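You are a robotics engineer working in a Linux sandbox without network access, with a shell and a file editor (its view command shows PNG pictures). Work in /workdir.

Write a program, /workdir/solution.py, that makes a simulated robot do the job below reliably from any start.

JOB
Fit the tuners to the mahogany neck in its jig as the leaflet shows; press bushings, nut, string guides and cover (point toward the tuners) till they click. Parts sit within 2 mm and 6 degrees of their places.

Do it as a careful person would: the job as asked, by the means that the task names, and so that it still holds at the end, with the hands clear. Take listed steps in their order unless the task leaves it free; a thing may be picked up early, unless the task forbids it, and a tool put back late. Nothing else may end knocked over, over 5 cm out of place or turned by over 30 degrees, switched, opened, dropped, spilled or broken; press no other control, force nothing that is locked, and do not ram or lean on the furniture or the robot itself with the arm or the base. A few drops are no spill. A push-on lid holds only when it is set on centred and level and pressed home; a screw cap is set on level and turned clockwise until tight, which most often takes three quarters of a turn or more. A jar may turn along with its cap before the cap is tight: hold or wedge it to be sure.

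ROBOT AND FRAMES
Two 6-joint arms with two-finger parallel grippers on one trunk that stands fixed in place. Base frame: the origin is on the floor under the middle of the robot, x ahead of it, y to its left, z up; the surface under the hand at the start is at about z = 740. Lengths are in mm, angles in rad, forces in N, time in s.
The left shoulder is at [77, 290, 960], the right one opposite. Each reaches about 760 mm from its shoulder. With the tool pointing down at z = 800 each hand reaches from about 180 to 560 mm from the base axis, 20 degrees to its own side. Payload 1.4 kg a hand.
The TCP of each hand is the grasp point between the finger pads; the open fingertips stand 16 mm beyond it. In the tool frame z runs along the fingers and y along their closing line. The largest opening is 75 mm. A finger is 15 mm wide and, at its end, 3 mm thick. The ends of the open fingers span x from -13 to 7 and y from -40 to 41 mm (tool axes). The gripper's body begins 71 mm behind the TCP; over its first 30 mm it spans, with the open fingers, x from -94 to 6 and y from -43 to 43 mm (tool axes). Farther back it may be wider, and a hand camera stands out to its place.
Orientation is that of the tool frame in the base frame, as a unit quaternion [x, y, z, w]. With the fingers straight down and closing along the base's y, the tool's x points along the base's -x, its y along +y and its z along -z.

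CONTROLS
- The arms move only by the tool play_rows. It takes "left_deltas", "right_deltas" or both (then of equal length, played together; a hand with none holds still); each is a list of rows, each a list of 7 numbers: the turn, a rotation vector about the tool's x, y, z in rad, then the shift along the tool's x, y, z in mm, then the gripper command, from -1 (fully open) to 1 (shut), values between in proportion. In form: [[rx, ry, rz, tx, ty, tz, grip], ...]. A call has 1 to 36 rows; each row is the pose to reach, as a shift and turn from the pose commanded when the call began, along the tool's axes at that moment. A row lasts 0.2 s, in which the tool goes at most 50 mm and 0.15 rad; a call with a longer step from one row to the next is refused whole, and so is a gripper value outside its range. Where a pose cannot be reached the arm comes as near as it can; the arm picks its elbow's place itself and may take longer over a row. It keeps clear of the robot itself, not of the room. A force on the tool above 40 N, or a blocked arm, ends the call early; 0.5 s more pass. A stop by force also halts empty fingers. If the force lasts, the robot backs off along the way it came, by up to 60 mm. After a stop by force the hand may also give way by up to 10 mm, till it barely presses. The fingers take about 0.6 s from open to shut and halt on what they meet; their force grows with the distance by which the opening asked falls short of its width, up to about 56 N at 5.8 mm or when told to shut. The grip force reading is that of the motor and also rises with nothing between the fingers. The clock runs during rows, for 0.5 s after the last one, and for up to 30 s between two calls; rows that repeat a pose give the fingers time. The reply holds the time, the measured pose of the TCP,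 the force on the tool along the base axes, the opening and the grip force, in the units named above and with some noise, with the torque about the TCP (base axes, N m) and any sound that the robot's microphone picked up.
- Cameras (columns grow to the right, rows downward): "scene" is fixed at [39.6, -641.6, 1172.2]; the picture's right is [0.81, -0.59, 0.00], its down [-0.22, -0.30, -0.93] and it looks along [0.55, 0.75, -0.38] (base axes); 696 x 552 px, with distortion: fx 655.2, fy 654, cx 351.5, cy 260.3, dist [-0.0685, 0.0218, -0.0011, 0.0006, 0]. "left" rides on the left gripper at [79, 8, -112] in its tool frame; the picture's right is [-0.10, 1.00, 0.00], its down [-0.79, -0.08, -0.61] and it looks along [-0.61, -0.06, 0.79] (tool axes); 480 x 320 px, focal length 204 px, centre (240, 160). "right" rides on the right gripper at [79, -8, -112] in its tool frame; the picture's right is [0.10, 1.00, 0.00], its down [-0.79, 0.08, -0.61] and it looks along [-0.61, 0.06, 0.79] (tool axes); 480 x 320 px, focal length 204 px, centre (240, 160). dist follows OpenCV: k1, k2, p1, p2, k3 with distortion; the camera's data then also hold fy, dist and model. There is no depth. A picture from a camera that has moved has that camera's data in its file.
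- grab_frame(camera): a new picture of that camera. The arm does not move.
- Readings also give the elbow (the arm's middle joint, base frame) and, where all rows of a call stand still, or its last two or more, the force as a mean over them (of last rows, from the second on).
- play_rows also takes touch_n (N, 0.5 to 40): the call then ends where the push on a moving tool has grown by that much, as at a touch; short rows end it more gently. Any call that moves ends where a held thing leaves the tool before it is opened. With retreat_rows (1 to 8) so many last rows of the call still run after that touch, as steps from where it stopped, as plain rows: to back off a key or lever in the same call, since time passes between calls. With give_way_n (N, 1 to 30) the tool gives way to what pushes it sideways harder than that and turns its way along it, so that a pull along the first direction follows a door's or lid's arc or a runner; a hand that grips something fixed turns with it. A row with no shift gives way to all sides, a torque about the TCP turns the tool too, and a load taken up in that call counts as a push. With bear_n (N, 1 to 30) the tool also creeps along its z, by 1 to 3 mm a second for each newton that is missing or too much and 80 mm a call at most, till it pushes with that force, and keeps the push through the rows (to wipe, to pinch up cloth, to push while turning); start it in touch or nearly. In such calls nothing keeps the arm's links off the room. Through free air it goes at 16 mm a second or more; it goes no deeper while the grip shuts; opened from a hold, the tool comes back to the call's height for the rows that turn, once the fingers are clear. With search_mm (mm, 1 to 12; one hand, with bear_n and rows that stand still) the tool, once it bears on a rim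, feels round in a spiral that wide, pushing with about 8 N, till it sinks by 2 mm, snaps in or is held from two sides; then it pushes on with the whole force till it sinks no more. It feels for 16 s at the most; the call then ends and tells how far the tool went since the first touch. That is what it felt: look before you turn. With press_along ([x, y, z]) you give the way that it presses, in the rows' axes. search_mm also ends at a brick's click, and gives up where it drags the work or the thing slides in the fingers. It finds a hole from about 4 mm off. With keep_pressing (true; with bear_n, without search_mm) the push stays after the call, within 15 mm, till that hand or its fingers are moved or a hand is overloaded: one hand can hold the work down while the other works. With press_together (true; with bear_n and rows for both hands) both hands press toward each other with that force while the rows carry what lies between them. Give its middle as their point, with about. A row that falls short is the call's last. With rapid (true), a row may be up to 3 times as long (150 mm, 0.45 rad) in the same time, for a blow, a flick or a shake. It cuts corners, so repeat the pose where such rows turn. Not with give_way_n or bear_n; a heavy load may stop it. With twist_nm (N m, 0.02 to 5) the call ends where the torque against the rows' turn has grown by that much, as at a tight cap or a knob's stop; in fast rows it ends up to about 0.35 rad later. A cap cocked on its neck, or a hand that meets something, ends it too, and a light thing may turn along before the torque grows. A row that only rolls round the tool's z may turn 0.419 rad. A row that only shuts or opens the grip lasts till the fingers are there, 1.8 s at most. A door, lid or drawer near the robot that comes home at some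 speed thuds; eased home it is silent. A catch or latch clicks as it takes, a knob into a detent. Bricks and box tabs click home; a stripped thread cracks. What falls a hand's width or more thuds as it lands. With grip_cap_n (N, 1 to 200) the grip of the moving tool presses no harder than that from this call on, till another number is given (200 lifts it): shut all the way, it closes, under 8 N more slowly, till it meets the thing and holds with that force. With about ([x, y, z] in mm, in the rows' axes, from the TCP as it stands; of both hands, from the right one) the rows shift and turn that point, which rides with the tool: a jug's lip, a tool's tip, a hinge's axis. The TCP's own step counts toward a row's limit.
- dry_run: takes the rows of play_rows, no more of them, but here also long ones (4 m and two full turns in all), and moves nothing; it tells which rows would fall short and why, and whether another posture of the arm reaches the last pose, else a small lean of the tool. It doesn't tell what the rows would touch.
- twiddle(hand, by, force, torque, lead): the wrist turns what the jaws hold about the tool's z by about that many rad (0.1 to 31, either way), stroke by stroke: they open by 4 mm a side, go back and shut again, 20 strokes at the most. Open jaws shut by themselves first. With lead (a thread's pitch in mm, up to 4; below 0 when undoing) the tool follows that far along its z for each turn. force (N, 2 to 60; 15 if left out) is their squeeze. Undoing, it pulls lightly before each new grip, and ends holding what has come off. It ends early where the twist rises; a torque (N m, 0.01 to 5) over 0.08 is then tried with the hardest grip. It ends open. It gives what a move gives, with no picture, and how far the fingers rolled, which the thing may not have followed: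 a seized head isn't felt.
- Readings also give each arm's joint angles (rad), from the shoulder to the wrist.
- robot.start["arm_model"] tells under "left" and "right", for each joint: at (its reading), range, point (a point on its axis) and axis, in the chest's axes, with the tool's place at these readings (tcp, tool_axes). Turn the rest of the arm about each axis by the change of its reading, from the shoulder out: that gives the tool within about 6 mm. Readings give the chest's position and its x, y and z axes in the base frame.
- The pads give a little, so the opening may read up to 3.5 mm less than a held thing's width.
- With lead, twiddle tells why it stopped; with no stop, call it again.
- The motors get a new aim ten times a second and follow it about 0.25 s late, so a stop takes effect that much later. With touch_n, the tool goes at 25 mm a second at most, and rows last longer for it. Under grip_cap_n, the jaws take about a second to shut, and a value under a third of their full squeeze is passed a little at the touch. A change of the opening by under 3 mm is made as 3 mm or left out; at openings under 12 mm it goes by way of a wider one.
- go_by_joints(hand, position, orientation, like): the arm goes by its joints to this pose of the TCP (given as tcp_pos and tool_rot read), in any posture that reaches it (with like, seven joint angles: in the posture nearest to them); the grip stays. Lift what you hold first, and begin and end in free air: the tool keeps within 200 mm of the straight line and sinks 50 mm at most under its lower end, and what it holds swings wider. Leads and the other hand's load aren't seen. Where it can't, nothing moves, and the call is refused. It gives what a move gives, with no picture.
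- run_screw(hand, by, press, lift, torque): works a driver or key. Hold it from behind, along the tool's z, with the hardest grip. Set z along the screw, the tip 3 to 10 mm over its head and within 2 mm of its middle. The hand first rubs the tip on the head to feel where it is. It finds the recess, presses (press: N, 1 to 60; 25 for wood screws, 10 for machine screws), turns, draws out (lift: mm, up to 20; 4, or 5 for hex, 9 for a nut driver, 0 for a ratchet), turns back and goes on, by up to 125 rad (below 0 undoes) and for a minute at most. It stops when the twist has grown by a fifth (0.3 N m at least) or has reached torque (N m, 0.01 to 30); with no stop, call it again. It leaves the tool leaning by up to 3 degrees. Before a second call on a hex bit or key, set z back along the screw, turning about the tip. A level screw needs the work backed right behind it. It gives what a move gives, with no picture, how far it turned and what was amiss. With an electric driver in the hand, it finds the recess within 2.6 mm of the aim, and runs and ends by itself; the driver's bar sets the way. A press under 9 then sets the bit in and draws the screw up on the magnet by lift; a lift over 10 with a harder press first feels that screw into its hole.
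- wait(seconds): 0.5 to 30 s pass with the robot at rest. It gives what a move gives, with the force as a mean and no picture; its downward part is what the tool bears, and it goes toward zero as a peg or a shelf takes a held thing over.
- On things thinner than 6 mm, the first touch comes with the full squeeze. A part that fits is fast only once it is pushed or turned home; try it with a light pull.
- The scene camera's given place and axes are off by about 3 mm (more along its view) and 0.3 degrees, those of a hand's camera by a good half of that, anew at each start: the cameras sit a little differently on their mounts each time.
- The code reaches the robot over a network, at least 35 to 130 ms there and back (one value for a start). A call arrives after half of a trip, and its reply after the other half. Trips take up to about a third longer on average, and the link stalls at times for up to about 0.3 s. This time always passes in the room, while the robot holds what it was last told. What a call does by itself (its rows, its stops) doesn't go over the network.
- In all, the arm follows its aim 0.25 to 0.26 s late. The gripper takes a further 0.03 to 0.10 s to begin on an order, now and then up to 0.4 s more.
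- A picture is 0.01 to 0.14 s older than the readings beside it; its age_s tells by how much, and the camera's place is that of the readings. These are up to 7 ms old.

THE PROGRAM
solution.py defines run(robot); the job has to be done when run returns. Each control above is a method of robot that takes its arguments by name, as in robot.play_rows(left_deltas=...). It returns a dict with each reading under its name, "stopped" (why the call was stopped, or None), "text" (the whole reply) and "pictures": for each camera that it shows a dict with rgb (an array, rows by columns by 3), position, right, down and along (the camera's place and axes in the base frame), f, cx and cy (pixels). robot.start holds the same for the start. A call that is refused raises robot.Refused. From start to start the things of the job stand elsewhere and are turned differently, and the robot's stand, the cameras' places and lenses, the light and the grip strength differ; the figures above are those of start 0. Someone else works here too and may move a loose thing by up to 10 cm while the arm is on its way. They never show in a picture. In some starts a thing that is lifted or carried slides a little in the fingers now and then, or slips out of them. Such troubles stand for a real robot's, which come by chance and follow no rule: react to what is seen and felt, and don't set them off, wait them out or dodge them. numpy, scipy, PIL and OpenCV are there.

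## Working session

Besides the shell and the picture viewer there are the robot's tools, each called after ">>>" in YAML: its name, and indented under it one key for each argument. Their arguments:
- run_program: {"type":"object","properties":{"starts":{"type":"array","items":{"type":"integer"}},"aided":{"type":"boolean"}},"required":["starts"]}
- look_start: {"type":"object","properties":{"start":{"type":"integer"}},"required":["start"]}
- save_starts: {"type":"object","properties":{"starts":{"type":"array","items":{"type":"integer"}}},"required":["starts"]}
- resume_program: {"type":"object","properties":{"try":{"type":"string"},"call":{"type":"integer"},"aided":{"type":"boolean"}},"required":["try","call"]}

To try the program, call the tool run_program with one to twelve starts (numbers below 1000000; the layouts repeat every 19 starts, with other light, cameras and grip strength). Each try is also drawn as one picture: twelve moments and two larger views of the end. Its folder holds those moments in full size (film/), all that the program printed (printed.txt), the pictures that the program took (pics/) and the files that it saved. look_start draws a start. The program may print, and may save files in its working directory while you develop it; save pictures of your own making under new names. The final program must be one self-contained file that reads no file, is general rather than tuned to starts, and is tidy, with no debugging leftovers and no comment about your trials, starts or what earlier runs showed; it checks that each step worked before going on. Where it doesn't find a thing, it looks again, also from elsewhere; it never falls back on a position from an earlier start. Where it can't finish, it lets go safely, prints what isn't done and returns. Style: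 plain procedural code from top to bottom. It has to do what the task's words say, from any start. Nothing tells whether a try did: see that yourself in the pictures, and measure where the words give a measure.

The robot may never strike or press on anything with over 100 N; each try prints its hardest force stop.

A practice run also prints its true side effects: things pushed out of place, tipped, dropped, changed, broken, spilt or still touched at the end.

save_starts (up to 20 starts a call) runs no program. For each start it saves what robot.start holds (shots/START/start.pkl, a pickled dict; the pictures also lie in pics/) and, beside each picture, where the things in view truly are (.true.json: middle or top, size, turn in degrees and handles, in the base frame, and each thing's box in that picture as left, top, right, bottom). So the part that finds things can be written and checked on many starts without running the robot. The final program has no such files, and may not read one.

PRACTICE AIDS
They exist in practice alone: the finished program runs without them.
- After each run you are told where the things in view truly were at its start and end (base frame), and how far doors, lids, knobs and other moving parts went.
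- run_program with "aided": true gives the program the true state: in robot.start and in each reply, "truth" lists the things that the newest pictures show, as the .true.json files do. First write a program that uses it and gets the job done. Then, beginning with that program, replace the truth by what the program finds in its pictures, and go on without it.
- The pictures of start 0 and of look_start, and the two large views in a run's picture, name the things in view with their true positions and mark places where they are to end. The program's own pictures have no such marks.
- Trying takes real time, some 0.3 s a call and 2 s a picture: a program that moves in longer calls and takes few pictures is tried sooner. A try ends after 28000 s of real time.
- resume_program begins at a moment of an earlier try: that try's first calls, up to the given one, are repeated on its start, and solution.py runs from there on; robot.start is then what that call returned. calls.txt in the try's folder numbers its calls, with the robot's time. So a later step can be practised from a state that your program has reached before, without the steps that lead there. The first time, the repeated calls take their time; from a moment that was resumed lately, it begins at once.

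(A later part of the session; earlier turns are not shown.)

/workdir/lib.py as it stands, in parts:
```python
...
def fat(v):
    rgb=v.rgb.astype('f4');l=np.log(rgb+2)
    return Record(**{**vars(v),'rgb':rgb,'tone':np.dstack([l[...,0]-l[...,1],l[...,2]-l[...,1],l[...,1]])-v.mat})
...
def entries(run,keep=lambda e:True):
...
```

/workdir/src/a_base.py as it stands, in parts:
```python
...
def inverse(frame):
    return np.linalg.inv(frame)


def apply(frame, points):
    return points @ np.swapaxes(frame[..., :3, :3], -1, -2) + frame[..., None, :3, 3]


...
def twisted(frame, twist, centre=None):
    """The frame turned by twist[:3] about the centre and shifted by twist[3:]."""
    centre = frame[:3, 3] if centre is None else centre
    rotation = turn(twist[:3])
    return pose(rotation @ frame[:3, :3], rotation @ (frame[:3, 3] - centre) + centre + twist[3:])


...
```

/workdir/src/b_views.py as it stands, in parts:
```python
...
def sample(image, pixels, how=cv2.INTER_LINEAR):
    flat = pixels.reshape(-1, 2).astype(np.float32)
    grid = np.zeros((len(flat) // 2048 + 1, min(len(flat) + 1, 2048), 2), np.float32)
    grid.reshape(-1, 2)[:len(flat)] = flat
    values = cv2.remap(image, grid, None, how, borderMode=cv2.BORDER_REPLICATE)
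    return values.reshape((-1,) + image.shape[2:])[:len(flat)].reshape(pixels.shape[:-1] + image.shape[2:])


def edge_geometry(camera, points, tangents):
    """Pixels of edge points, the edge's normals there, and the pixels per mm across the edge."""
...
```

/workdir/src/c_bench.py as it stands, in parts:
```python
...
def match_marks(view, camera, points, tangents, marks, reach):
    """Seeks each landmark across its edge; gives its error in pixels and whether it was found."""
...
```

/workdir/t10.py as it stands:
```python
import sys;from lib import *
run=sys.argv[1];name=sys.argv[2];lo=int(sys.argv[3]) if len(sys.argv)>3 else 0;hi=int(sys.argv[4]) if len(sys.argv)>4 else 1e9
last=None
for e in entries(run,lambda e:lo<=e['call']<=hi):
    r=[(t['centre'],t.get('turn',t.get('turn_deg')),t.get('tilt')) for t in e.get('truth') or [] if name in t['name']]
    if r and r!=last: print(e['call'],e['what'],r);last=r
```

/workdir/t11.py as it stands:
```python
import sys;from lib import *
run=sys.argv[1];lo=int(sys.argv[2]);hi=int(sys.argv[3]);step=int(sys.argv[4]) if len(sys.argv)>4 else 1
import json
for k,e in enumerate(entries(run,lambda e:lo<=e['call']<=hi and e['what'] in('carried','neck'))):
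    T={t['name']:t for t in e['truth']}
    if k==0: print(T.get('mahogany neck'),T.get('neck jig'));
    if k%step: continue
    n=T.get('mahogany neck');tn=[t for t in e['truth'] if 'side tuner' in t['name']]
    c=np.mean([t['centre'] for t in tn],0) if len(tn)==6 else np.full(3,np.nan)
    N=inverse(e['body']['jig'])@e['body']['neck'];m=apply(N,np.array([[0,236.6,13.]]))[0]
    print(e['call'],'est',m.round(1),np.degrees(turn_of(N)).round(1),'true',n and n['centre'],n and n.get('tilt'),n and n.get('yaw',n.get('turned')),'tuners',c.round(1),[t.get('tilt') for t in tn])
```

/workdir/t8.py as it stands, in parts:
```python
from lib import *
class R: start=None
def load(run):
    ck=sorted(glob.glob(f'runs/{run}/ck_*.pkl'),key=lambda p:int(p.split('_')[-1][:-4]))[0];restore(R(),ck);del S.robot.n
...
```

```bash
cd /workdir && python t11.py 047_start0 600 800 2 | cut -c1-110 | tail -n +2; python t11.py 047_start3 660 800 2 | cut -c1-110| tail -n +2; sed -n '/^def neck_marks/,/^def look/p' src/c_bench.py
```

```text
613 est [112.8 227.2 777.5] [0.1 0.  0.7] true [605.0, 210.0, 777.0] 0 -89.0 tuners [492.  -19.3 777. ] [0, 0,
623 est [114.2 227.1 779.6] [0.1 0.9 0.7] true [606.0, 210.0, 778.0] 0 -89.0 tuners [492.  -19.3 777. ] [0, 0,
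627 est [ 92.4 230.3 831.3] [ 0.3 -0.  -0.4] true [585.0, 215.0, 829.0] 1 -90.0 tuners [492.  -19.3 777. ] [0,
632 est [ -1.3 236.9 826.5] [-0.1  0.7  0.1] true [491.0, 221.0, 825.0] 0 -90.0 tuners [492.  -19.3 777. ] [0,
638 est [  0.4 236.  813.3] [-0.2  0.1 -0. ] true [493.0, 221.0, 812.0] 1 -90.0 tuners [492.  -19.3 777. ] [0,
644 est [ -0.6 236.2 792.5] [-0.1  0.5 -0.1] true [492.0, 221.0, 790.0] 1 -90.0 tuners [492.  -19.3 777. ] [0,
650 est [  0.2 236.1 790.3] [-0.1  0.4 -0.4] true [493.0, 222.0, 788.0] 1 -90.0 tuners [492.3 -18.7 777. ] [0,
656 est [ -0.2 236.  788. ] [-0.2  0.8 -0.4] true [493.0, 222.0, 786.0] 1 -90.0 tuners [492.5 -18.8 777. ] [0,
662 est [ -0.7 236.4 785.8] [-0.4  0.7 -0.1] true [492.0, 222.0, 784.0] 1 -90.0 tuners [492.5 -19.  777. ] [0,
668 est [ -0.7 236.1 785.9] [-0.4  0.6 -0.1] true [492.0, 222.0, 784.0] 1 -90.0 tuners [492.5 -19.  777. ] [0,
674 est [ -0.8 236.7 785.7] [-0.5  0.7 -0. ] true [493.0, 222.0, 784.0] 1 -90.0 tuners [492.5 -19.  777. ] [0,
680 est [ -0.8 236.9 785.8] [-0.3  0.6  0. ] true [493.0, 222.0, 784.0] 1 -90.0 tuners [492.5 -19.  777. ] [0,
727 est [  0.7 238.7 783.4] [0.  0.2 0. ] true [493.0, 222.0, 783.0] 0 -90.0 tuners [492.5 -19.  777. ] [0, 0,
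738 est [  0.8 239.  784. ] [-0.  -0.3  0.1] true [493.0, 222.0, 783.0] 0 -90.0 tuners [492.5 -19.  777. ] [0,
744 est [ -0.6 238.  784.3] [-0.1  0.6  0.3] true [492.0, 222.0, 784.0] 0 -90.0 tuners [492.5 -19.  777. ] [0,
750 est [ -0.  236.5 787. ] [-0.1  1.6 -0.2] true [492.0, 221.0, 786.0] 1 -90.0 tuners [492.3 -19.  777. ] [0,
756 est [  0.3 236.  787.1] [ 0.1  1.9 -0.2] true [493.0, 220.0, 786.0] 1 -90.0 tuners [492.5 -19.  777. ] [0,
762 est [  1.5 236.2 784.8] [-0.   0.7 -0.4] true [494.0, 220.0, 784.0] 0 -90.0 tuners [492.3 -19.5 777. ] [0,
768 est [ -0.7 236.1 785.2] [-0.2  0.3  0. ] true [492.0, 220.0, 784.0] 1 -90.0 tuners [492.5 -19.5 777. ] [0,
660 est [121.3 247.1 777.4] [ 0.2  0.4 -1.5] true [563.0, 230.0, 778.0] 0 -92.0 tuners [442.3 -19.  777. ] [0,
664 est [116.4 247.  796.3] [ 0.7  1.9 -1.5] true [558.0, 231.0, 795.0] 1 -92.0 tuners [442.3 -19.  777. ] [0,
668 est [ -0.5 237.1 827.6] [ 0.2  0.2 -0. ] true [441.0, 220.0, 827.0] 1 -90.0 tuners [442.3 -19.  777. ] [0,
674 est [  1.6 236.3 817.8] [-0.1 -0.6 -0.1] true [444.0, 219.0, 817.0] 1 -90.0 tuners [442.3 -19.  777. ] [0,
680 est [ -0.1 235.9 813.3] [0.1 0.1 0.1] true [442.0, 220.0, 812.0] 0 -90.0 tuners [442.3 -19.  777. ] [0, 0,
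686 est [ -0.3 235.9 792.4] [ 0.2  0.6 -0.2] true [442.0, 220.0, 791.0] 0 -90.0 tuners [442.2 -19.  777. ] [0,
692 est [ -0.2 236.1 787.2] [-0.1  0.3  0. ] true [443.0, 220.0, 786.0] 1 -90.0 tuners [442.2 -19.  777. ] [0,
720 est [  0.5 238.2 783.9] [ 0.1  0.2 -0. ] true [443.0, 221.0, 783.0] 0 -90.0 tuners [442.2 -19.  777. ] [0,
750 est [  0.8 238.5 783.9] [ 0.   0.3 -0. ] true [443.0, 221.0, 783.0] 0 -90.0 tuners [442.2 -19.  777. ] [0,
755 est [  0.9 238.5 783.9] [ 0.3 -0.1 -0. ] true [443.0, 221.0, 783.0] 0 -90.0 tuners [442.2 -19.  777. ] [0,
761 est [ -0.6 237.  785.3] [0.1 0.8 0.3] true [441.0, 220.0, 785.0] 1 -90.0 tuners [442.  -19.5 777.2] [0, 0,
767 est [ -0.3 236.8 784.4] [0.1 0.5 0.1] true [441.0, 220.0, 784.0] 1 -90.0 tuners [442.  -19.5 777. ] [0, 0,
def neck_marks():
    side = [(x, y, HEAD_TOP) for x, y in HEAD_SIDE]
    holes = [circle(x, y, 4.8, HEAD_TOP, 12) for x, y in POSTS] + [circle(x, y, 2.25, HEAD_TOP, 8) for x, y in GUIDE_HOLES]
    holes.append(rectangle(0, (CAVITY[1] + CAVITY[2]) / 2, CAVITY[0], (CAVITY[2] - CAVITY[1]) / 2, HEAD_TOP))
    frets = NUT_EDGE + 610 * (1 - 2 ** (-np.arange(22) / 12))
    marks = [outline_marks("neck", "mahogany", [(-x, y, z) for x, y, z in side[:0:-1]] + side, 5, False)]
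    marks += [outline_marks("neck", "mahogany", hole[::-1], 3) for hole in holes]
    marks += [outline_marks("neck", "fret", [(-15 * k, y - 1.3 * k, FINGERBOARD_TOP + 0.6), (15 * k, y - 1.3 * k, FINGERBOARD_TOP + 0.6)], 8, False)
              for y in frets[1:] for k in (1, -1)]
    marks += [outline_marks("neck", "fret", circle(0, frets[n - 1:n + 1].mean(), 3.5, FINGERBOARD_TOP, 8), 9) for n in (3, 5, 7, 9, 15, 17, 19)]
    marks.append(outline_marks("neck", "rosewood", [(k * neck_half_width(y), y, FINGERBOARD_TOP) for k, y in (
        (1, NUT_EDGE), (1, NECK_END), (-1, NECK_END), (-1, NUT_EDGE))], 7, False))
    return np.vstack(marks)


def expect_body(name, frame, spread, pivot=(0, 0, 0)):
    """Starts over with a body that is thought to lie about here."""
    part = BODY_STATE[name]
    S.body[name], S.state[part], S.spread[part], S.spread[:, part] = frame, 0, 0, 0
    disturb(name, spread, pivot)


def disturb(name, spread, pivot=(0, 0, 0)):
    """Allows that a body may have been turned about a point of it, and shifted, by so much."""
    part, modes = BODY_STATE[name], np.eye(6)
    modes[3:, :3] = np.cross(S.body[name][:3, :3] @ pivot, np.eye(3)).T
    S.spread[part, part] += modes * np.square(spread) @ modes.T


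def match_marks(view, camera, points, tangents, marks, reach):
    """Seeks each landmark across its edge; gives its error in pixels and whether it was found."""
    pixels, normals, _, _ = edge_geometry(camera, points, tangents)
    steps = np.arange(-np.ceil(reach.max()) - 3, np.ceil(reach.max()) + 3.1, 0.5)
    line = pixels[:, None] + normals[:, None] * steps[:, None]
    channel = np.sum(sample(view.rgb, line) * marks[:, None, 6:9], -1)
    tone = np.roll(sample(view.tone, line), 3, 1)
    fall = np.roll(channel, 2, 1) - np.roll(channel, -2, 1)
    good = np.all((tone > marks[:, None, 9:12]) & (tone < marks[:, None, 12:15]), -1) & (fall > 10)
    inner, outer = np.roll(channel, 3, 1), np.roll(channel, -4, 1)
    good &= (inner - outer > 0.2 * np.maximum(abs(inner), abs(outer))) & (abs(steps) <= reach[:, None])
    good &= sample(view.mask, line, cv2.INTER_NEAREST) == 0
    error, merit = best_peaks(fall, good * fall * np.exp(-(steps / reach[:, None]) ** 2), steps)
    return error, merit > 0


def locate(view, widest=9.0):
    """Corrects the camera's pose and the filter by the landmarks in a picture.

    The landmarks that are surest come first; as they pin the pose down, the others come in reach.
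    """
    arm, names = S.arm[view.hand], list(BODY_STATE)
    modes = np.zeros((30, STATE_SIZE))
    modes[:6, ARM_STATE[view.hand]] = error_modes(view.hand, arm.reading, arm.angles, arm.slack)
    modes[6:, 68:] = np.eye(24)
    prior = inverse(modes @ S.spread @ modes.T + 1e-12 * np.eye(30))
    start = true_camera(view.hand, arm.reading, arm.angles, arm.slack)
    hub = (start @ inverse(arm.mount))[:3, 3]
    twists, normal, marks = np.zeros(30), prior, S.marks
    owner = marks[:, 16].astype(int)
    for stage in range(8):
        camera = twisted(start, twists[:6], hub)
        frames = np.array([twisted(S.body[name], twists[6 + 6 * k:12 + 6 * k]) for k, name in enumerate(names)])[owner]
        points = np.einsum("nij,nj->ni", frames[:, :3, :3], marks[:, :3]) + frames[:, :3, 3]
        tangents = np.einsum("nij,nj->ni", frames[:, :3, :3], marks[:, 3:6])
        pixels, _, gain, depth = edge_geometry(camera, points, tangents)
        slopes = np.zeros((len(marks), 30))
        slopes[:, :6] = -np.c_[np.cross(points - hub, gain), gain]
        for k in range(4):
            slopes[:, 6 + 6 * k:12 + 6 * k] = np.c_[np.cross(points - frames[:, :3, 3], gain), gain] * (owner == k)[:, None]
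        doubt = np.sqrt(np.sum(slopes @ inverse(normal) * slopes, 1))
        seen = (depth > 30) & (depth < 480) & np.all((pixels > 3) & (pixels < (476, 316)), 1) & (doubt < widest)
        outward = np.cross(tangents, Z)
        seen &= (np.sum(gain * outward, 1) > 0.25) & (sample(view.mask, pixels, cv2.INTER_NEAREST) == 0)
        seen &= (marks[:, 15] == 0) | (np.sum(outward * (points - camera[:3, 3]), 1) > 0)
        if seen.sum() < 8:
            return view
        reach = np.maximum(3 * doubt[seen], max(5 - stage / 2, 2))
        error, found = match_marks(view, camera, points[seen], tangents[seen], marks[seen], reach)
        slopes, error, scale = slopes[seen][found], error[found], np.maximum(reach[found] / 6, 0.3)
        step = np.zeros(30)
        for _ in range(4):
            weight = (0.02 if stage < 4 else 0.15) / (scale**2 + (error - slopes @ step) ** 2)
            normal = prior + slopes.T * weight @ slopes
            step = np.linalg.solve(normal, slopes.T @ (weight * error) - prior @ twists)
        twists += step
        if stage >= 4 and reach.max() < 4 and abs(slopes @ step).max(initial=0) < 0.3:
            break
    matched = owner[seen][found][abs(error - slopes @ step) < 0.7]
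    view.matches, view.neck_matches = len(matched), np.sum(matched == names.index("neck"))
    if view.matches < 25:
        return view
    spreading = S.spread @ modes.T @ prior
    S.state += spreading @ twists
    S.spread -= spreading @ (inverse(prior) - inverse(normal)) @ spreading.T
    S.spread = (S.spread + S.spread.T) / 2
    for name in names:
        S.body[name], S.state[BODY_STATE[name]] = twisted(S.body[name], S.state[BODY_STATE[name]]), 0
    view.camera = true_camera(view.hand, arm.reading, arm.angles, arm.slack)
    return view


def look(hand):
```

```bash
cd /workdir && cat t8.py | head -20; cat > t12.py <<'E'
import sys;from lib import *
from t8h import load
run=sys.argv[1];lo=int(sys.argv[2]);hi=int(sys.argv[3])
load(run)
def fit(v,sel,body):
    marks=S.marks[sel];F=np.array([body[n] for n in BODY_STATE])[marks[:,16].astype(int)]
    P=np.einsum('nij,nj->ni',F[:,:3,:3],marks[:,:3])+F[:,:3,3];T=np.einsum('nij,nj->ni',F[:,:3,:3],marks[:,3:6])
    hub=apply(body['neck'],np.zeros((1,3)))[0];tw=np.zeros(6)
    for it in range(5):
        cam=twisted(v.camera,tw,hub);px,_,gain,d=edge_geometry(cam,P,T);out=np.cross(T,Z)
        seen=(d>30)&(d<480)&np.all((px>3)&(px<(476,316)),1)&(np.sum(gain*out,1)>.25)&(sample(v.mask,px,cv2.INTER_NEAREST)==0)&((marks[:,15]==0)|(np.sum(out*(P-cam[:3,3]),1)>0))
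        if seen.sum()<8: return np.full(6,np.nan),np.zeros(6),0
        err,f=match_marks(v,cam,P[seen],T[seen],marks[seen],np.full(seen.sum(),2.5))
        J=-np.c_[np.cross(P-hub,gain),gain][seen][f];err=err[f];st=np.zeros(6)
        for _ in range(4):
            w=.15/(.09+(err-J@st)**2);N=J.T*w@J+np.diag([400]*3+[.02]*3);st=np.linalg.solve(N,J.T@(w*err)-np.diag([400]*3+[.02]*3)@tw)
        tw+=st
    return tw,np.sqrt(np.diag(inverse(N))),f.sum()
f=lambda t:str(np.r_[t[:3]/DEG,t[3:]].round(1))
for e in list(entries(run,lambda e:lo<=e['call']<=hi and e['what']=='carried'))[::3]:
    for v in e['views']:
        v=fat(v);n=S.marks[:,16]==2
        a,sa,na=fit(v,~n,e['body']);b,sb,nb=fit(v,n,e['body'])
        print(e['call'],v.hand[0],v.camera[:3,3].round(),'bench',f(a),f(sa)[-13:],na,'neck',f(b),f(sb)[-13:],nb)
E
sed -n '1,/^def load/p' t8.py > /dev/null; python - <<'E'
s=open('/workdir/t8.py').read()
i=s.index('def load');j=s.index('\n',i)
import re
m=re.search(r'def load.*?\n(?=\S)',s,re.S)
open('/workdir/t8h.py','w').write('from lib import *\n'+m.group(0))
E
cat t8h.py; python t12.py 047_start0 630 690
```

```text
from lib import *
class R: start=None
def load(run):
    ck=sorted(glob.glob(f'runs/{run}/ck_*.pkl'),key=lambda p:int(p.split('_')[-1][:-4]))[0];restore(R(),ck);del S.robot.n
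def held_fit(kind,views,frame,tool,pivot):
    model=S.shapes[kind];hub=apply(frame,np.array([model.weight],float))[0]
    x,y,z=tool[:3,:3].T;a=frame[:3,2]
    modes=np.array([np.r_[y,np.cross(y,hub-pivot)]*0.12,np.r_[a,np.cross(a,hub-frame[:3,3])]*(0.1 if 'tuner' in kind else 0.01),np.r_[0,0,0,x]*1.2,np.r_[0,0,0,z]*1.2])
    prior=inverse(modes.T@modes+np.diag(np.square([.01]*3+[.3]*3)))
    twists=np.vstack([np.zeros(6),modes*1.2,-modes*1.2,modes*.6,-modes*.6])
    frames=refine(model,views,np.array([twisted(frame,t,hub) for t in twists]),prior,False,(2.0,1.4,1.0,0.8))
    frames=np.concatenate([frame[None],frames])
    score,colour,edges=appraise(model,views,frames)
    k=1+np.argmax(score[1:])
    return Record(kind=kind,frame=frames[k],score=score[k],colour=colour[k],edges=edges[k],s0=score[0],e0=edges[0])
if __name__=='__main__':
  ims=[]
  for run in sys.argv[2:]:
    load(run)
    for e in entries(run,lambda e:e['what']=='held' and sys.argv[1] in e['part'].kind):
from lib import *
def load(run):
    ck=sorted(glob.glob(f'runs/{run}/ck_*.pkl'),key=lambda p:int(p.split('_')[-1][:-4]))[0];restore(R(),ck);del S.robot.nTraceback (most recent call last):
  File "/workdir/t12.py", line 4, in <module>
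    load(run)
    ~~~~^^^^^
  File "/workdir/t8h.py", line 3, in load
    ck=sorted(glob.glob(f'runs/{run}/ck_*.pkl'),key=lambda p:int(p.split('_')[-1][:-4]))[0];restore(R(),ck);del S.robot.n
                                                                                                    ^
NameError: name 'R' is not defined
```

```bash
cd /workdir && sed -i 's/^def load/class R: start=None\ndef load/' t8h.py && python t12.py 047_start0 630 690; python t12.py 047_start9 805 850;  python show.py 047_start0 carried 636 645; sed -n '1,12p' show.py | cut -c1-200
```

```text
632 l [-38. 176. 937.] bench [ 0.1  0.9 -0.   0.4  0.  -3.5]  1.2 7.1 2.3] 92 neck [-0.2 -0.  -0.2 -1.1 -0.   0.8]  1.5 0.4 2.4] 66
632 r [-110.  -85.  970.] bench [ 0.5 -0.6  0.  -0.6 -0.3 -0.6]  0.4 0.4 0.4] 128 neck [-0.   0.1 -0.1 -0.2 -0.2  0.3]  0.4 0.3 0.5] 198
641 l [-37. 175. 912.] bench [ 0.   0.7  0.   0.2  0.  -2.3]  1.2 7.1 1.8] 78 neck [-0.4  0.4 -0.3 -1.5 -0.3  2. ]  1.5 0.4 2.4] 66
641 r [-110.  -86.  970.] bench [ 0.3 -0.5  0.1 -0.1  0.3 -0.6]  0.3 0.3 0.5] 143 neck [-0.4  1.1 -0.3 -1.8 -1.9  2.7]  0.5 0.4 0.7] 223
650 l [-38. 175. 898.] bench [ 0.1  0.5 -0.1 -0.5  0.  -2.4]  1.1 7.1 1.5] 74 neck [-0.4  0.9 -0.3 -2.  -0.8  2.5]  1.5 0.4 2.4] 65
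650 r [-109.  -86.  970.] bench [ 0.1 -0.2  0.  -0.1  0.5 -0.2]  0.2 0.4 0.6] 131 neck [-0.6  0.5 -0.4 -1.7 -1.9  3.1]  0.6 0.5 0.9] 179
659 l [-39. 175. 894.] bench [ 0.1  0.1 -0.1 -0.3  0.  -0.4]  0.9 7.1 1.2] 76 neck [-0.6  0.4 -0.2 -1.3 -0.9  3.3]  1.6 0.4 2.4] 67
659 r [-109.  -85.  970.] bench [ 0.2 -0.3  0.  -0.1  0.4  0.2]  0.2 0.4 0.8] 132 neck [-0.4  1.2 -0.4 -2.  -1.9  2.5]  0.6 0.5 0.9] 187
668 l [-39. 175. 894.] bench [ 0.1  0.2 -0.1 -0.4 -0.  -0.6]  0.8 7.1 1.2] 78 neck [-0.6  0.8 -0.1 -1.2 -1.1  3.4]  1.5 0.4 2.4] 66
668 r [-109.  -86.  970.] bench [ 0.1 -0.1  0.  -0.2  0.6  0.5]  0.2 0.4 0.8] 131 neck [-0.6  1.2 -0.4 -2.1 -2.   3.2]  0.6 0.5 0.9] 184
677 l [-39. 175. 894.] bench [ 0.   0.1 -0.1 -0.4 -0.  -0.2]  0.9 7.1 1.2] 77 neck [-0.6  0.8  0.1 -0.6 -0.8  3.5]  1.5 0.4 2.3] 65
677 r [-109.  -85.  970.] bench [-0.1  0.1 -0.  -0.2  0.9  0.8]  0.2 0.4 0.8] 130 neck [-0.7  1.5 -0.3 -2.  -1.5  3.3]  0.6 0.5 0.9] 173
807 l [-62. 177. 930.] bench [ 0.   0.7 -0.1  0.5  0.5 -1.8]  1.5 6.9 2. ] 74 neck [ 0.  -0.1 -0.   0.1 -0.  -0.5]  1.9 0.4 2.1] 68
807 r [-142.  -78.  943.] bench [ 0.1 -0.3  0.1 -0.2 -0.1 -0. ]  0.3 0.4 0.4] 112 neck [ 0.2 -0.3  0.2  1.1  0.7 -0.9]  0.5 0.3 0.4] 218
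816 l [-60. 177. 916.] bench [ 0.   0.7 -0.   0.5  0.5 -2. ]  1.3 7.  1.9] 68 neck [ 0.1 -0.1 -0.3 -0.6  0.2 -0.7]  1.6 0.4 1.9] 63
816 r [-142.  -78.  944.] bench [ 0.1 -0.1  0.1 -0.  -0.3  0. ]  0.3 0.5 0.4] 76 neck [ 0.4 -0.7  0.1  2.   1.4 -1.8]  0.5 0.3 0.5] 213
825 l [-61. 176. 917.] bench [ 0.   0.7 -0.1  0.1  0.4 -1.7]  1.3 7.  1.8] 68 neck [ 0.  -0.5 -0.  -0.   0.2 -0.4]  1.6 0.3 1.8] 65
825 r [-142.  -77.  944.] bench [ 0.1 -0.3  0.1 -0.1 -0.4  0.1]  0.3 0.5 0.4] 76 neck [ 0.4 -0.9  0.2  2.5  1.7 -2.2]  0.5 0.3 0.4] 207
834 l [-59. 179. 909.] bench [-0.1  0.5 -0.1 -0.1  0.2 -0.5]  1.2 7.  1.7] 64 neck [ 0.1 -0.6 -0.   0.4  0.3 -0.5]  1.7 0.3 1.8] 70
834 r [-141.  -77.  944.] bench [ 0.  -0.1  0.1  0.  -0.4  0. ]  0.3 0.5 0.5] 71 neck [ 0.7 -0.8  0.4  3.5  2.7 -3.5]  0.5 0.3 0.4] 203
843 l [-62. 178. 915.] bench [ 0.   0.4  0.1  0.5  0.3 -1.4]  1.2 7.  1.8] 68 neck [ 0.  -1.  -0.1 -0.2  0.4 -0.5]  1.7 0.4 1.8] 73
843 r [-141.  -77.  944.] bench [ 0.1 -0.2  0.1 -0.2 -0.4  0.2]  0.3 0.5 0.5] 72 neck [ 0.5 -1.   0.3  2.8  1.7 -2.4]  0.5 0.3 0.4] 204
from lib import *
import os
sel=sys.argv[2].split(',');lo,hi=(int(a) for a in sys.argv[3:5]) if len(sys.argv)>4 else (0,1e9);ims=[]
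full=os.environ.get('FULL');sz=int(os.environ.get('SZ',220))
for e in entries(sys.argv[1],lambda e:(e['what'] in sel or str(e['call']) in sel or sel==['all']) and lo<=e['call']<=hi):
    for v in e.get('views',[e['view']] if 'view' in e else []):
        P=e.get('found') or ([e['part']] if e.get('part') is not None else [])
        if full or not P: im=bgr(v.rgb,.8)
        else: im=overlay(v,[] if os.environ.get('RAW') else P,mid(P[0]),S.shapes[P[0].kind].radius*(.75 if 'tuner' in P[0].kind else 1)+int(os.environ.get('PAD',8)),sz)
        ims.append(text(im,'%d %s'%(e['call'],e['what'])))
mont(ims,3 if max(i.shape[1] for i in ims)>400 else min(len(ims),1400//sz),'v/a.png')
```

View /workdir/v/a.png

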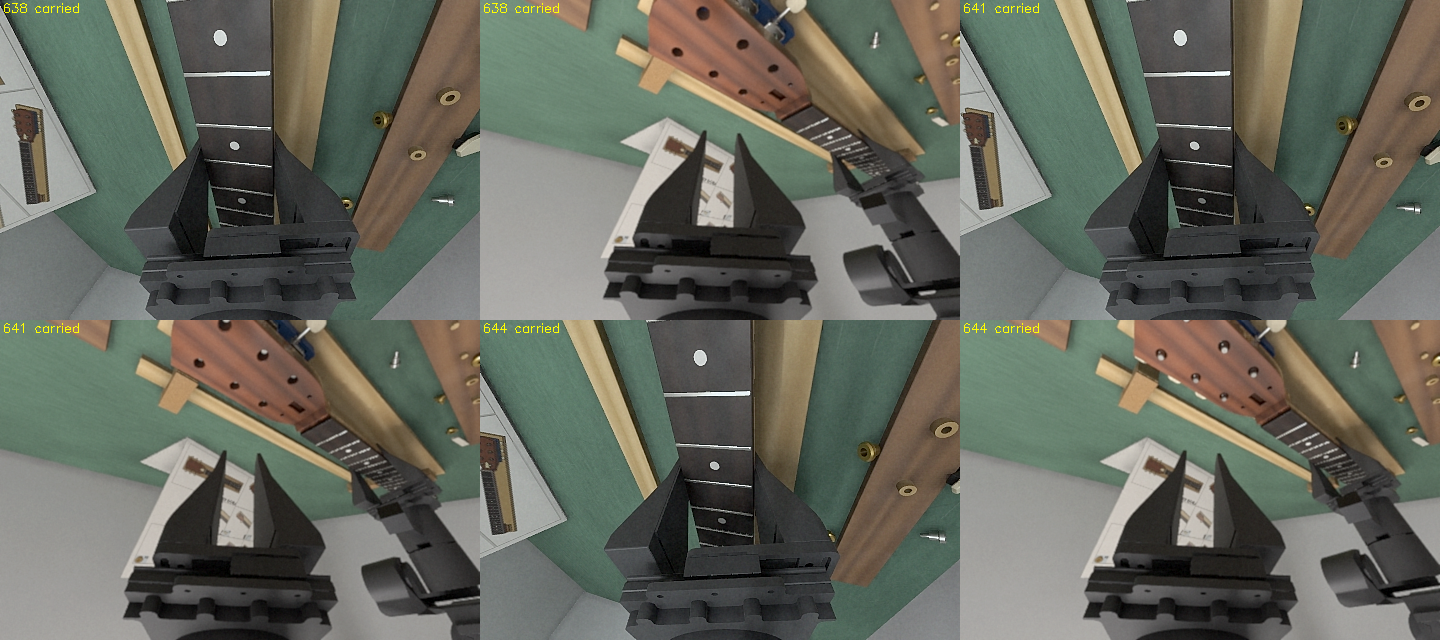

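```bash
cd /workdir
grep -v 'nudge\|settle' runs/047_start2/log.txt | awk '$1>647' | grep -v ' press \| sink ' | sed 's/views=//; s/other=.*//' | cut -c1-190 | awk '!/ tap /|| n++%4==0' | head -130
```

```text
657 inspect m137/19,m192/87 part=<bushing [-95.1  50.8 740.2] t0 c0.78 e0.41> found=<bushing [-95.7  49.3 740.3] t0 c0.78 e0.38>
661 plan move=hand=right width=14.10 direct=True cost=1.05
664 before view=m180/43 part=<bushing [-94.8  49.9 740.3] t0 c0.89 e0.47> change=[ 0.   0.  -0.   0.8  0.6  0. ]
672 shut miss=[ 0.2 -0.3 -0.1  1.1  0.5  0.1] width=14.00
680 held view=m116/38 part=<bushing [ 19.2 -39.8 802.5] t1 c0.67 e0.42> change=[ 0.4  0.7 -0.  -0.1  0.2 -0.2] slid=False 
685 tap aim=[0. 0. 0.] before=[-0.4  0.5 -0.7] off=[-1.9  0.1  5.2]
704 measure m98/55,m114/5 part=<bushing [ 21.3 -38.7 780.7] t4 c0.60 e0.38> off=[ 3.2 -1.7 -0.   0.6  0.9  2.2]
704 pressplan hand=right cost=1.50 yaw=0 pitch=5
717 touch view=m164/49 part=<bushing [ 21.3 -38.7 780.7] t4 c0.00 e1.00> miss=[ 0.6  0.1 -1.4]
723   >> play_rows heard: snap
736 measure m93/56,m109/6 part=<bushing [ 21.8 -39.7 779.2] t4 c0.62 e0.37> off=[-3.5 -3.   0.5  0.9  0.1  0.7]
736 checkpoint name=a bushing
746 inspect m220/35,m146/42 part=<bushing [-132.9    1.8  761.7] t157 c0.62 e0.38> found=<bushing [-129.9    0.6  749.9] t1 c0.66 e0.62>
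747 plan move=hand=right width=14.10 direct=True cost=0.16
752 before view=m138/54 part=<bushing [-129.9    0.6  749.9] t1 c1.00 e1.00> change=[ 0.  0. -0.  0.  0.  0.]
758 shut miss=[ 0.  -0.3 -0.1  0.   0.5 -0.3] width=13.50
765 held view=m154/45 part=<bushing [-21.8 -40.1 802.8] t1 c0.61 e0.40> change=[ 0.   0.1  0.   0.4 -0.4 -1. ] slid=False 
787 measure m127/14,m333/126 part=<bushing [-21.2 -40.1 779.9] t2 c0.60 e0.35> off=[-2.3  0.7  0.  -0.1 -0.3  1.4]
787 pressplan hand=right cost=1.50 yaw=100 pitch=5
800 touch view=m148/25 part=<bushing [-21.2 -40.1 779.9] t2 c0.00 e1.00> miss=[-0.4 -1.2 -1.6]
806   >> play_rows heard: snap
821 measure m125/14,m323/113 part=<bushing [-20.2 -39.6 778.7] t4 c0.61 e0.38> off=[-0.1 -4.2  1.9  0.8  0.1  0.2]
821 checkpoint name=a bushing
830 inspect m109/0,m110/3 part=<bushing [-163.5  -12.6  740.2] t0 c0.90 e0.63> found=<bushing [-164.3  -13.9  740.1] t0 c0.69 e0.29>,<bushing [-154.5   -6.3  749. ] t0 c0.41 e0.20>
830 setback trouble=there is no way to grip the bushing
841 measure m96/72,m243/70 part=<bushing [ 19.6  -1.2 778.7] t3 c-0.61 e0.19> off=[-0.9  2.8  0.2 -1.4 -1.4  0.1]
850   >> play_rows right hand out of reach, approached as far as the arm can: row 15 (row 15: the arm would meet the robot's body; short by 2.0 mm and 0.157 rad)
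851 setback trouble=row 1 steps farther than a row can; nothing moved
860 measure m99/76,m250/73 part=<bushing [ 21.9   3.3 782. ] t17 c-0.59 e0.23> off=[16.3 -4.4 -1.   0.9  3.1  3.4]
869 inspect m118/0,m118/0 part=<bushing [-156.    50.7  744.1] t63 c0.66 e0.23> found=<bushing [-154.7   50.7  745.9] t77 c0.56 e0.26>
872 plan move=hand=right width=14.10 direct=False cost=14.49
876 before view=m80/0 part=<bushing [-154.7   50.7  745.9] t77 c1.00 e1.00> change=[0. 0. 0. 0. 0. 0.]
893 shut miss=[-0.  -0.2 -0.1 -1.5  1.   1.2] width=13.00
900 held view=m70/3 part=<bushing [  26.2 -280.4  755.2] t73 c0.72 e0.19> change=[-0.   0.   0.  -0.7 -0.6 -0.7] slid=False 
902 aside off=[-0.  -0.1 -0.   0.5 -0.2 -0.4] part=<bushing [  26.1 -279.9  745.1] t73 c0.00 e0.00>
914 inspect m215/0,m35/0 part=<bushing [  26.6 -280.1  744.7] t74 c0.00 e1.00> found=<bushing [  25.9 -281.8  744. ] t63 c0.92 e0.46>
915 plan move=hand=right width=14.10 direct=True cost=2.29
920 before view=m55/0 part=<bushing [  25.5 -281.6  744. ] t63 c0.86 e0.38> change=[ 0.   0.   0.5 -0.4  0.2 -0. ]
933 shut miss=[-0.2 -0.1 -0.3 -0.8  0.6  0.8] width=13.80
940 held view=m47/22 part=<bushing [ 22.7   0.6 803.9] t0 c-0.09 e0.30> change=[-0.1  0.  -0.   0.7 -0.9 -0.6] slid=False 
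945 tap aim=[0. 0. 0.] before=[-1.6 -0.3 -0.3] off=[0.3 1.3 5.1]
964 tap aim=[-0.9 -0.2  0. ] before=[0.9 0.6 0.4] off=[0.7 0.1 5.3]
984 tap aim=[1.2 0.5 0. ] before=[1.1 0.2 0.9] off=[ 1.1 -0.2  5.3]
1002 tap aim=[-1.4 -0.8  0. ] before=[-0.6 -0.7 -0.1] off=[0.1 0.  5.3]
1019 tap aim=[1.5 1.2 0. ] before=[0.1 1.6 0.1] off=[2.7 2.5 4.6]
1035 tap aim=[-1.4 -1.7  0. ] before=[ 0.6 -0.1 -0. ] off=[-0.7 -1.9  5.3]
1052 tap aim=[1.2 2.1 0. ] before=[-0.   0.7  0.1] off=[2.  3.  5.2]
1071 measure m215/101,m83/18 part=<bushing [ 17.9   1.2 779.5] t7 c-0.35 e0.15> off=[ 2.5  6.2  1.4 -3.1  0.9  0.9]
1093 measure m208/104,m79/15,m254/78,m85/9 part=<bushing [ 20.2   3.  779.7] t7 c-0.41 e0.15> off=[ 4.5  4.6  1.5 -0.8  2.7  1.1]
1093 setback trouble=the bushing doesn't sit in its place
1103 measure m195/93,m76/16 part=<bushing [ 22.    3.8 779.3] t9 c-0.33 e0.17> off=[8.7 0.3 0.8 0.6 3.5 0.6]
1113 inspect m237/108,m113/5 part=<bushing [ 19.4  -1.3 790.1] t2 c0.00 e1.00> found=<bushing [  8.6   6.5 788.4] t63 c0.91 e0.50>
1114 plan move=hand=right width=14.10 direct=True cost=2.37
1120 before view=m105/12 part=<bushing [  8.4   6.3 788.4] t63 c0.80 e0.35> change=[-0.  -0.   0.2 -0.2 -0.2  0. ]
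1135 shut miss=[ 0.9 -0.5  0.2  0.1 -0.5  1.1] width=13.30
1142 held view=m51/24 part=<bushing [ 20.7   1.2 803.1] t1 c-0.16 e0.47> change=[ 0.5  0.5 -0.   0.1 -0.2  0.2] slid=False 
1161 measure m196/94,m80/17 part=<bushing [ 21.4   0.7 780.9] t2 c0.61 e0.40> off=[-1.7 -0.8 -0.8  0.   0.3  2.3]
1161 pressplan hand=right cost=1.50 yaw=0 pitch=5
1170 touch view=m146/52 part=<bushing [ 21.4   0.7 780.9] t2 c0.00 e1.00> miss=[-0.  -0.3  0.6]
1174   >> play_rows heard: snap
1187 measure m89/66,m248/68 part=<bushing [ 22.    1.3 779.6] t3 c0.55 e0.38> off=[ 1.9 -1.7 -0.9  0.7  0.9  1. ]
1187 checkpoint name=a bushing
1198 inspect m207/25,m211/101 part=<bushing [-95.1 183.6 742.1] t18 c0.71 e0.40> found=<bushing [-96.5 183.1 740.5] t0 c0.66 e0.50>
1199 plan move=hand=right width=14.10 direct=True cost=1.20
1205 before view=m186/79 part=<bushing [-96.3 183.6 740.5] t0 c0.90 e0.42> change=[ 0.  -0.   0.   0.2  0.5  0. ]
1213 shut miss=[-0.3  0.4  0.   1.1 -0.4  0.1] width=14.00
1221 held view=m146/32 part=<bushing [-21.8  -0.3 801.5] t0 c0.88 e0.55> change=[ 0.2 -0.  -0.  -0.1  0.4  0.1] slid=False 
1241 measure m276/108,m105/5 part=<bushing [-19.5   0.2 779.5] t6 c0.65 e0.37> off=[-3.  -4.7  1.5  0.9 -0.3  0.9]
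1241 pressplan hand=right cost=1.50 yaw=130 pitch=5
1251 touch view=m321/125 part=<bushing [-19.5   0.2 779.5] t6 c0.00 e1.00> miss=[ 0.4 -0.1 -0.8]
1255   >> play_rows heard: snap
1269 measure m286/106,m108/14 part=<bushing [-19.9   0.3 778.9] t7 c0.65 e0.39> off=[-5.4 -5.1  1.4  0.4 -0.1  0.2]
1291 measure m285/111,m108/10,m259/109,m254/62 part=<bushing [-20.5   1.  779. ] t4 c0.63 e0.34> off=[ 1.3  4.1 -1.1 -0.3  0.6  0.3]
1291 checkpoint name=a bushing
1302 inspect m242/87,m187/52 part=<bushing [-113.5  271.8  750.7] t15 c0.60 e0.48> found=<bushing [-113.4  273.3  750.2] t2 c0.77 e0.44>
1303 plan move=hand=right width=14.10 direct=True cost=0.06
1308 before view=m169/45 part=<bushing [-113.2  273.5  750.2] t2 c0.77 e0.41> change=[0.  0.  0.  0.2 0.2 0. ]
1312 shut miss=[-0.2 -0.6  0.5 -0.   0.5 -0.3] width=13.80
1319 held view=m160/33 part=<bushing [ 19.9  39.7 801.6] t0 c0.65 e0.38> change=[ 0.1  0.   0.   0.2 -0.8 -0.6] slid=False 
1324 tap aim=[0. 0. 0.] before=[3.1 1.3 1.6] off=[2.5 1.2 5.5]
1341 measure m209/97,m67/17 part=<bushing [ 21.9  41.6 784. ] t3 c0.45 e0.36> off=[-1.2 -3.2  1.8  0.2  1.   5.3]
1364 measure m198/97,m68/19,m247/73,m141/13 part=<bushing [ 22.1  41.8 783.4] t3 c0.46 e0.33> off=[-0.1 -3.  -2.1  0.4  1.2  4.7]
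1364 setback trouble=the bushing doesn't sit in its place
1368 plan move=hand=right width=14.10 direct=True cost=0.07
1372 before view=m188/68 part=<bushing [ 22.4  41.2 783.4] t3 c0.60 e0.50> change=[ 0.  -0.   0.   0.3 -0.5  0. ]
1380 shut miss=[ 0.2 -0.1  0.  -0.4 -0.2 -0.9] width=14.00
1388 held view=m114/58 part=<bushing [-81.2 101.  750.4] t0 c0.93 e0.57> change=[-0.1  0.   0.   0.   0.2 -1.5] slid=False 
1392 aside off=[-0.1  0.   0.2 -1.   1.  -0.6] part=<bushing [-82.  100.  740.1] t0 c0.00 e0.00>
1400   >> dry_run right hand would fall short: row 2, 3, 4, 5 (row 2: the arm would meet the robot's body; short by 11.0 mm and 0.419 rad; another posture of the arm reaches the last pose)
1405 inspect m133/13,m253/44 part=<bushing [-83.  101.  739.4] t0 c0.00 e1.00> found=<bushing [-83.1  99.8 740.4] t0 c0.89 e0.43>
1406 plan move=hand=right width=14.10 direct=True cost=0.04
1411 before view=m113/54 part=<bushing [-82.9 100.1 740.4] t0 c0.94 e0.57> change=[ 0.1 -0.  -0.   0.2  0.4 -0. ]
1416 shut miss=[-0.2  0.1 -0.1  1.2  0.9 -0.4] width=14.00
1423 held view=m148/36 part=<bushing [ 20.6  40.7 802.9] t1 c0.92 e0.58> change=[ 0.1 -0.  -0.  -0.   0.5 -0. ] slid=False 
1442 measure m189/99,m66/22 part=<bushing [ 22.2  40.7 780.8] t4 c0.60 e0.38> off=[-2.7 -2.5 -1.4  0.6 -0.1  2.1]
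1442 pressplan hand=right cost=1.50 yaw=0 pitch=5
1452 touch view=m146/59 part=<bushing [ 22.2  40.7 780.8] t4 c0.00 e1.00> miss=[ 1.3 -0.   0.6]
1457   >> play_rows heard: snap
1470 measure m192/99,m66/19 part=<bushing [ 22.7  41.4 779.6] t4 c0.63 e0.38> off=[ 1.4 -4.2  0.2  0.8  0.5  0.9]
1470 checkpoint name=a bushing
1478   >> play_rows right hand out of reach, approached as far as the arm can: row 15 (row 15: the arm would meet the robot's body; short by 2.0 mm and 0.157 rad)
1479 setback trouble=row 1 steps farther than a row can; nothing moved
1489 measure m275/109,m111/24 part=<bushing [-19.   43.4 778.9] t7 c-0.66 e0.22> off=[ 5.1 -5.1 -0.1  1.3  2.6  0.2]
1499 inspect m98/0,m110/2 part=<bushing [-164.3  -13.9  740.1] t0 c0.69 e0.29> found=<bushing [-164.6  -13.8  740.1] t0 c0.70 e0.32>
1499 setback trouble=there is no way to grip the bushing
1508 measure m156/28,m120/31 part=<bushing [-19.3  41.2 778.2] t13 c-0.68 e0.18> off=[13.  -2.9 -0.8  0.9  0.4 -0.5]
1514   >> dry_run left hand would fall short: row 3, 4, 5 (row 3: the arm would meet the robot's body; short by 8.0 mm and 0.367 rad; another posture of the arm reaches the last pose)
1521 inspect m215/4,m216/4 part=<bushing [-154.5   -6.3  749. ] t0 c0.41 e0.20> found=
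1521 setback trouble=the bushing isn't where it was
1540 recount m254/0,m316/135,m298/64,m187/93 found=<guide [  0.8  83.7 786.3] t73 c0.55 e0.18>,<guide [ 54.6  45.6 755.8] t73 c0.30 e0.31>,<guide [ 41.3 -40.1 768.3] t128 c0.21 e0.29>
1551 measure m284/106,m108/25 part=<bushing [-19.2  43.1 778.8] t4 c-0.61 e0.19> off=[ 1.8 -3.4  0.7  1.1  2.3  0.1]
1560 inspect m100/0,m111/4 part=<bushing [-164.6  -13.8  740.1] t0 c0.70 e0.32> found=<bushing [-162.2  -12.9  740.7] t9 c0.80 e0.42>
1563 plan move=hand=right width=14.10 direct=True cost=5.49
1564   >> play_rows right hand out of reach, approached as far as the arm can: row 13 (row 13: the arm would meet the robot's body; short by 5.0 mm and 0.017 rad)
1565   >> play_rows right hand out of reach, approached as far as the arm can: row 3 (row 3: the arm would meet the robot's body; short by 10.0 mm and 0.0 rad)
1568 before view=m67/0 part=<bushing [-162.2  -12.9  740.7] t9 c1.00 e1.00> change=[ 0. -0.  0.  0.  0.  0.]
1581 shut miss=[-0.1  1.3 -0.1 -3.2 -0.1  0.6] width=13.30
1588 held view=m113/10 part=<bushing [-17.8  40.  803.6] t0 c0.65 e0.46> change=[ 0.  -0.  -0.   0.7 -1.5 -1.2] slid=False 
1608 measure m282/118,m81/19 part=<bushing [-19.9  41.1 781.1] t1 c0.58 e0.38> off=[ 0.5 -1.2  0.9  0.4  0.3  2.4]
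1608 pressplan hand=left cost=5.02 yaw=200 pitch=10
1629 touch view=m205/54 part=<bushing [-19.9  41.1 781.1] t1 c0.00 e1.00> miss=[ 0.3  0.7 -2.8]
1634   >> play_rows heard: snap
1647 measure m131/19,m69/33 part=<bushing [-19.8  40.4 779. ] t3 c0.64 e0.38> off=[-2.2 -2.3  0.9  0.  -0.4  0.3]
1647 checkpoint name=a bushing
1656 inspect m239/57,m380/132 part=<nut [-129.3  416.2  752.6] t83 c1.04 e0.66> found=<nut [-172.7  419.   747.8] t88 c0.80 e0.50>
1656 slots lead=-0.01
1657   >> dry_run left hand would fall short: row 3, 4, 5 (row 3: the arm would meet the robot's body; short by 3.0 mm and 0.0 rad; no clear posture reaches the last pose from here)
1664   >> dry_run right hand would fall short: row 4, 5 (row 4: the arm would meet the robot's body; short by 4.0 mm and 0.07 rad; no clear posture reaches the last pose from here)
1667   >> dry_run left hand would fall short: row 5 (row 5: the arm would meet the robot's body; short by 25.0 mm and 0.262 rad; no clear posture reaches the last pose from here)
1668   >> dry_run left hand would fall short: row 5 (row 5: the arm would meet the robot's body; short by 26.0 mm and 0.297 rad; no clear posture reaches the last pose from here)
```

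```bash
cd /workdir && grep -v 'nudge\|settle' runs/047_start2/log.txt | awk '$1>1668 && $1<1790' | sed 's/views=//; s/other=.*//; s/out of reach, approached as far as the arm can//; s/the arm would meet the robot.s//' | cut -c1-170 | head -24; echo == 3;  grep -v 'nudge\|settle' runs/047_start3/log.txt | awk '$1>1150' | grep -v ' press \| sink \| tap ' | sed 's/views=//; s/other=.*//' | cut -c1-190 | tail -12; python - <<'E'
import json,glob
for s in range(19):
    T=json.load(open(glob.glob(f'/workdir/shots/{s}/pics/*scene*.true.json')[0]))
    T=T if isinstance(T,list) else T.get('things',T)
    small=[(t['name'].split()[-1][:4],int(t['centre'][0]),int(t['centre'][1]),int(t['centre'][2])) for t in T if 'side' not in t['name'] and 'neck' not in t['name'] and 'board' not in t['name']]
    print(s,sorted(small,key=lambda a:a[1])[:3])
E
```

```text
1671   >> play_rows right hand : row 6 (row 6:  body; short by 10.0 mm and 0.017 rad)
1672   >> play_rows right hand : row 1 (row 1:  body; short by 8.0 mm and 0.017 rad)
1673   >> play_rows right hand : row 1 (row 1:  body; short by 8.0 mm and 0.017 rad)
1678   >> play_rows left hand : row 11 (row 11:  body; short by 24.0 mm and 0.052 rad)
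1679   >> play_rows left hand : row 1 (row 1:  body; short by 19.0 mm and 0.017 rad)
1680   >> play_rows left hand : row 1 (row 1:  body; short by 17.0 mm and 0.017 rad)
1680 setback trouble=the left hand didn't get to its place
1691 measure m178/51,m181/135 part=<nut [  1.7 104.4 786.8] t2 c-0.84 e0.45> off=[-2.2  0.4  0.1  0.8  0.2 -3.9]
1692   >> dry_run left hand would fall short: row 5 (row 5:  body; short by 19.0 mm and 0.192 rad; no clear posture reaches the last pose from here)
1700   >> dry_run right hand would fall short: row 4, 5 (row 4:  body; short by 7.0 mm and 0.105 rad; no clear posture reaches the last pose from here)
1703   >> dry_run left hand would fall short: row 5 (row 5:  body; short by 18.0 mm and 0.192 rad; no clear posture reaches the last pose from here)
1704   >> dry_run left hand would fall short: row 5 (row 5:  body; short by 19.0 mm and 0.209 rad; no clear posture reaches the last pose from here)
1704 inspect m45/0 part=<nut [-172.7  419.   747.8] t88 c0.80 e0.50> found=<nut [-174.2  409.8  747.2] t93 c1.00 e0.72>
1704 slots lead=-0.02
1705   >> dry_run left hand would fall short: row 5 (row 5:  body; short by 26.0 mm and 0.244 rad; no clear posture reaches the last pose from here)
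1706   >> dry_run right hand would fall short: row 5 (row 5:  body; short by 6.0 mm and 0.017 rad; no clear posture reaches the last pose from here)
1713   >> dry_run left hand would fall short: row 5 (row 5:  body; short by 21.0 mm and 0.209 rad; no clear posture reaches the last pose from here)
1714   >> dry_run left hand would fall short: row 5 (row 5:  body; short by 21.0 mm and 0.227 rad; no clear posture reaches the last pose from here)
1715   >> dry_run left hand would fall short: row 5 (row 5:  body; short by 38.0 mm and 0.436 rad; no clear posture reaches the last pose from here)
1723   >> play_rows left hand : row 10 (row 10:  body; short by 11.0 mm and 0.017 rad)
1724   >> play_rows left hand : row 1 (row 1:  body; short by 18.0 mm and 0.017 rad)
1725   >> play_rows left hand : row 1 (row 1:  body; short by 17.0 mm and 0.017 rad)
1725 setback trouble=the left hand didn't get to its place
1736 measure m167/44,m182/131 part=<nut [ -0.1 103.9 786.8] t5 c-0.83 e0.42> off=[-5.6 -0.1  0.  -1.1 -0.3 -3.8]
== 3
1401 measure m131/17,m257/66 part=<bushing [-24.4  39.5 778.7] t9 c-0.66 e0.18> off=[-4.8  8.  -0.7 -3.2 -1.3  0.2]
1408   >> dry_run left hand would fall short: row 4, 5 (row 4: the arm would meet the robot's body; short by 6.0 mm and 0.175 rad; another posture of the arm reaches the last pose)
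1413 inspect m149/0,m241/68 part=<bushing [-178.4  286.3  749.1] t180 c0.88 e0.38> found=<bushing [-178.6  286.6  749.2] t180 c0.88 e0.39>
1413 setback trouble=there is no way to grip the bushing
1424 measure m131/14,m271/79 part=<bushing [-17.3  40.1 780.2] t24 c-0.64 e0.20> off=[  0.3 -23.9  -0.    3.9  -0.7   1.7]
1431   >> dry_run left hand would fall short: row 4, 5 (row 4: the arm would meet the robot's body; short by 5.0 mm and 0.157 rad; another posture of the arm reaches the last pose)
1436 inspect m154/0,m242/72 part=<bushing [-178.6  286.6  749.2] t180 c0.88 e0.39> found=<bushing [-178.4  286.6  749.2] t180 c0.91 e0.39>
1436 setback trouble=there is no way to grip the bushing
1447 measure m131/19,m261/71 part=<bushing [-17.3  40.1 780.3] t24 c-0.63 e0.20> off=[  0.9 -23.7  -0.5   3.9  -0.7   1.8]
1454   >> dry_run left hand would fall short: row 4, 5 (row 4: the arm would meet the robot's body; short by 6.0 mm and 0.175 rad; another posture of the arm reaches the last pose)
1459 inspect m148/0,m235/65 part=<bushing [-178.4  286.6  749.2] t180 c0.91 e0.39> found=<bushing [-178.5  286.5  749.1] t180 c0.90 e0.39>
1459 setback trouble=there is no way to grip the bushing
0 [('guid', 317, 328, 744), ('cove', 332, 259, 751), ('bush', 352, 190, 753)]
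1 [('nut', 225, 462, 742), ('bush', 228, 54, 744), ('bush', 233, -40, 746)]
2 [('cove', 176, 192, 746), ('bush', 179, -181, 744), ('bush', 182, -117, 746)]
3 [('bush', 264, 269, 744), ('bush', 278, 77, 744), ('bush', 279, 186, 744)]
4 [('guid', 206, 207, 744), ('cove', 231, 302, 754), ('bush', 253, 60, 753)]
5 [('bush', 279, -59, 744), ('bush', 282, -96, 746), ('nut', 282, 307, 749)]
6 [('nut', 326, 418, 745), ('bush', 330, 45, 746), ('bush', 352, 96, 753)]
7 [('guid', 280, 58, 753), ('cove', 281, 219, 754), ('bush', 292, -30, 753)]
8 [('nut', 235, 412, 751), ('bush', 238, 100, 753), ('bush', 238, 243, 753)]
9 [('nut', 387, 370, 751), ('bush', 394, -24, 753), ('bush', 398, -80, 753)]
10 [('bush', 277, -29, 744), ('cove', 278, 316, 745), ('bush', 292, 128, 753)]
11 [('bush', 379, -5, 744), ('bush', 380, 63, 744), ('cove', 396, 352, 754)]
12 [('bush', 376, 153, 744), ('bush', 382, 241, 746), ('bush', 400, 191, 753)]
13 [('bush', 376, 234, 744), ('bush', 382, -34, 746), ('bush', 410, 159, 753)]
14 [('bush', 376, 195, 744), ('nut', 384, 378, 750), ('bush', 390, 118, 753)]
15 [('bush', 227, -251, 744), ('bush', 230, -42, 744), ('bush', 253, 147, 753)]
16 [('cove', 366, 291, 745), ('bush', 390, -132, 753), ('bush', 402, -94, 753)]
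17 [('nut', 281, 372, 749), ('bush', 293, -150, 744), ('cove', 294, 225, 754)]
18 [('guid', 260, 287, 744), ('bush', 280, -2, 744), ('bush', 303, 232, 753)]
```

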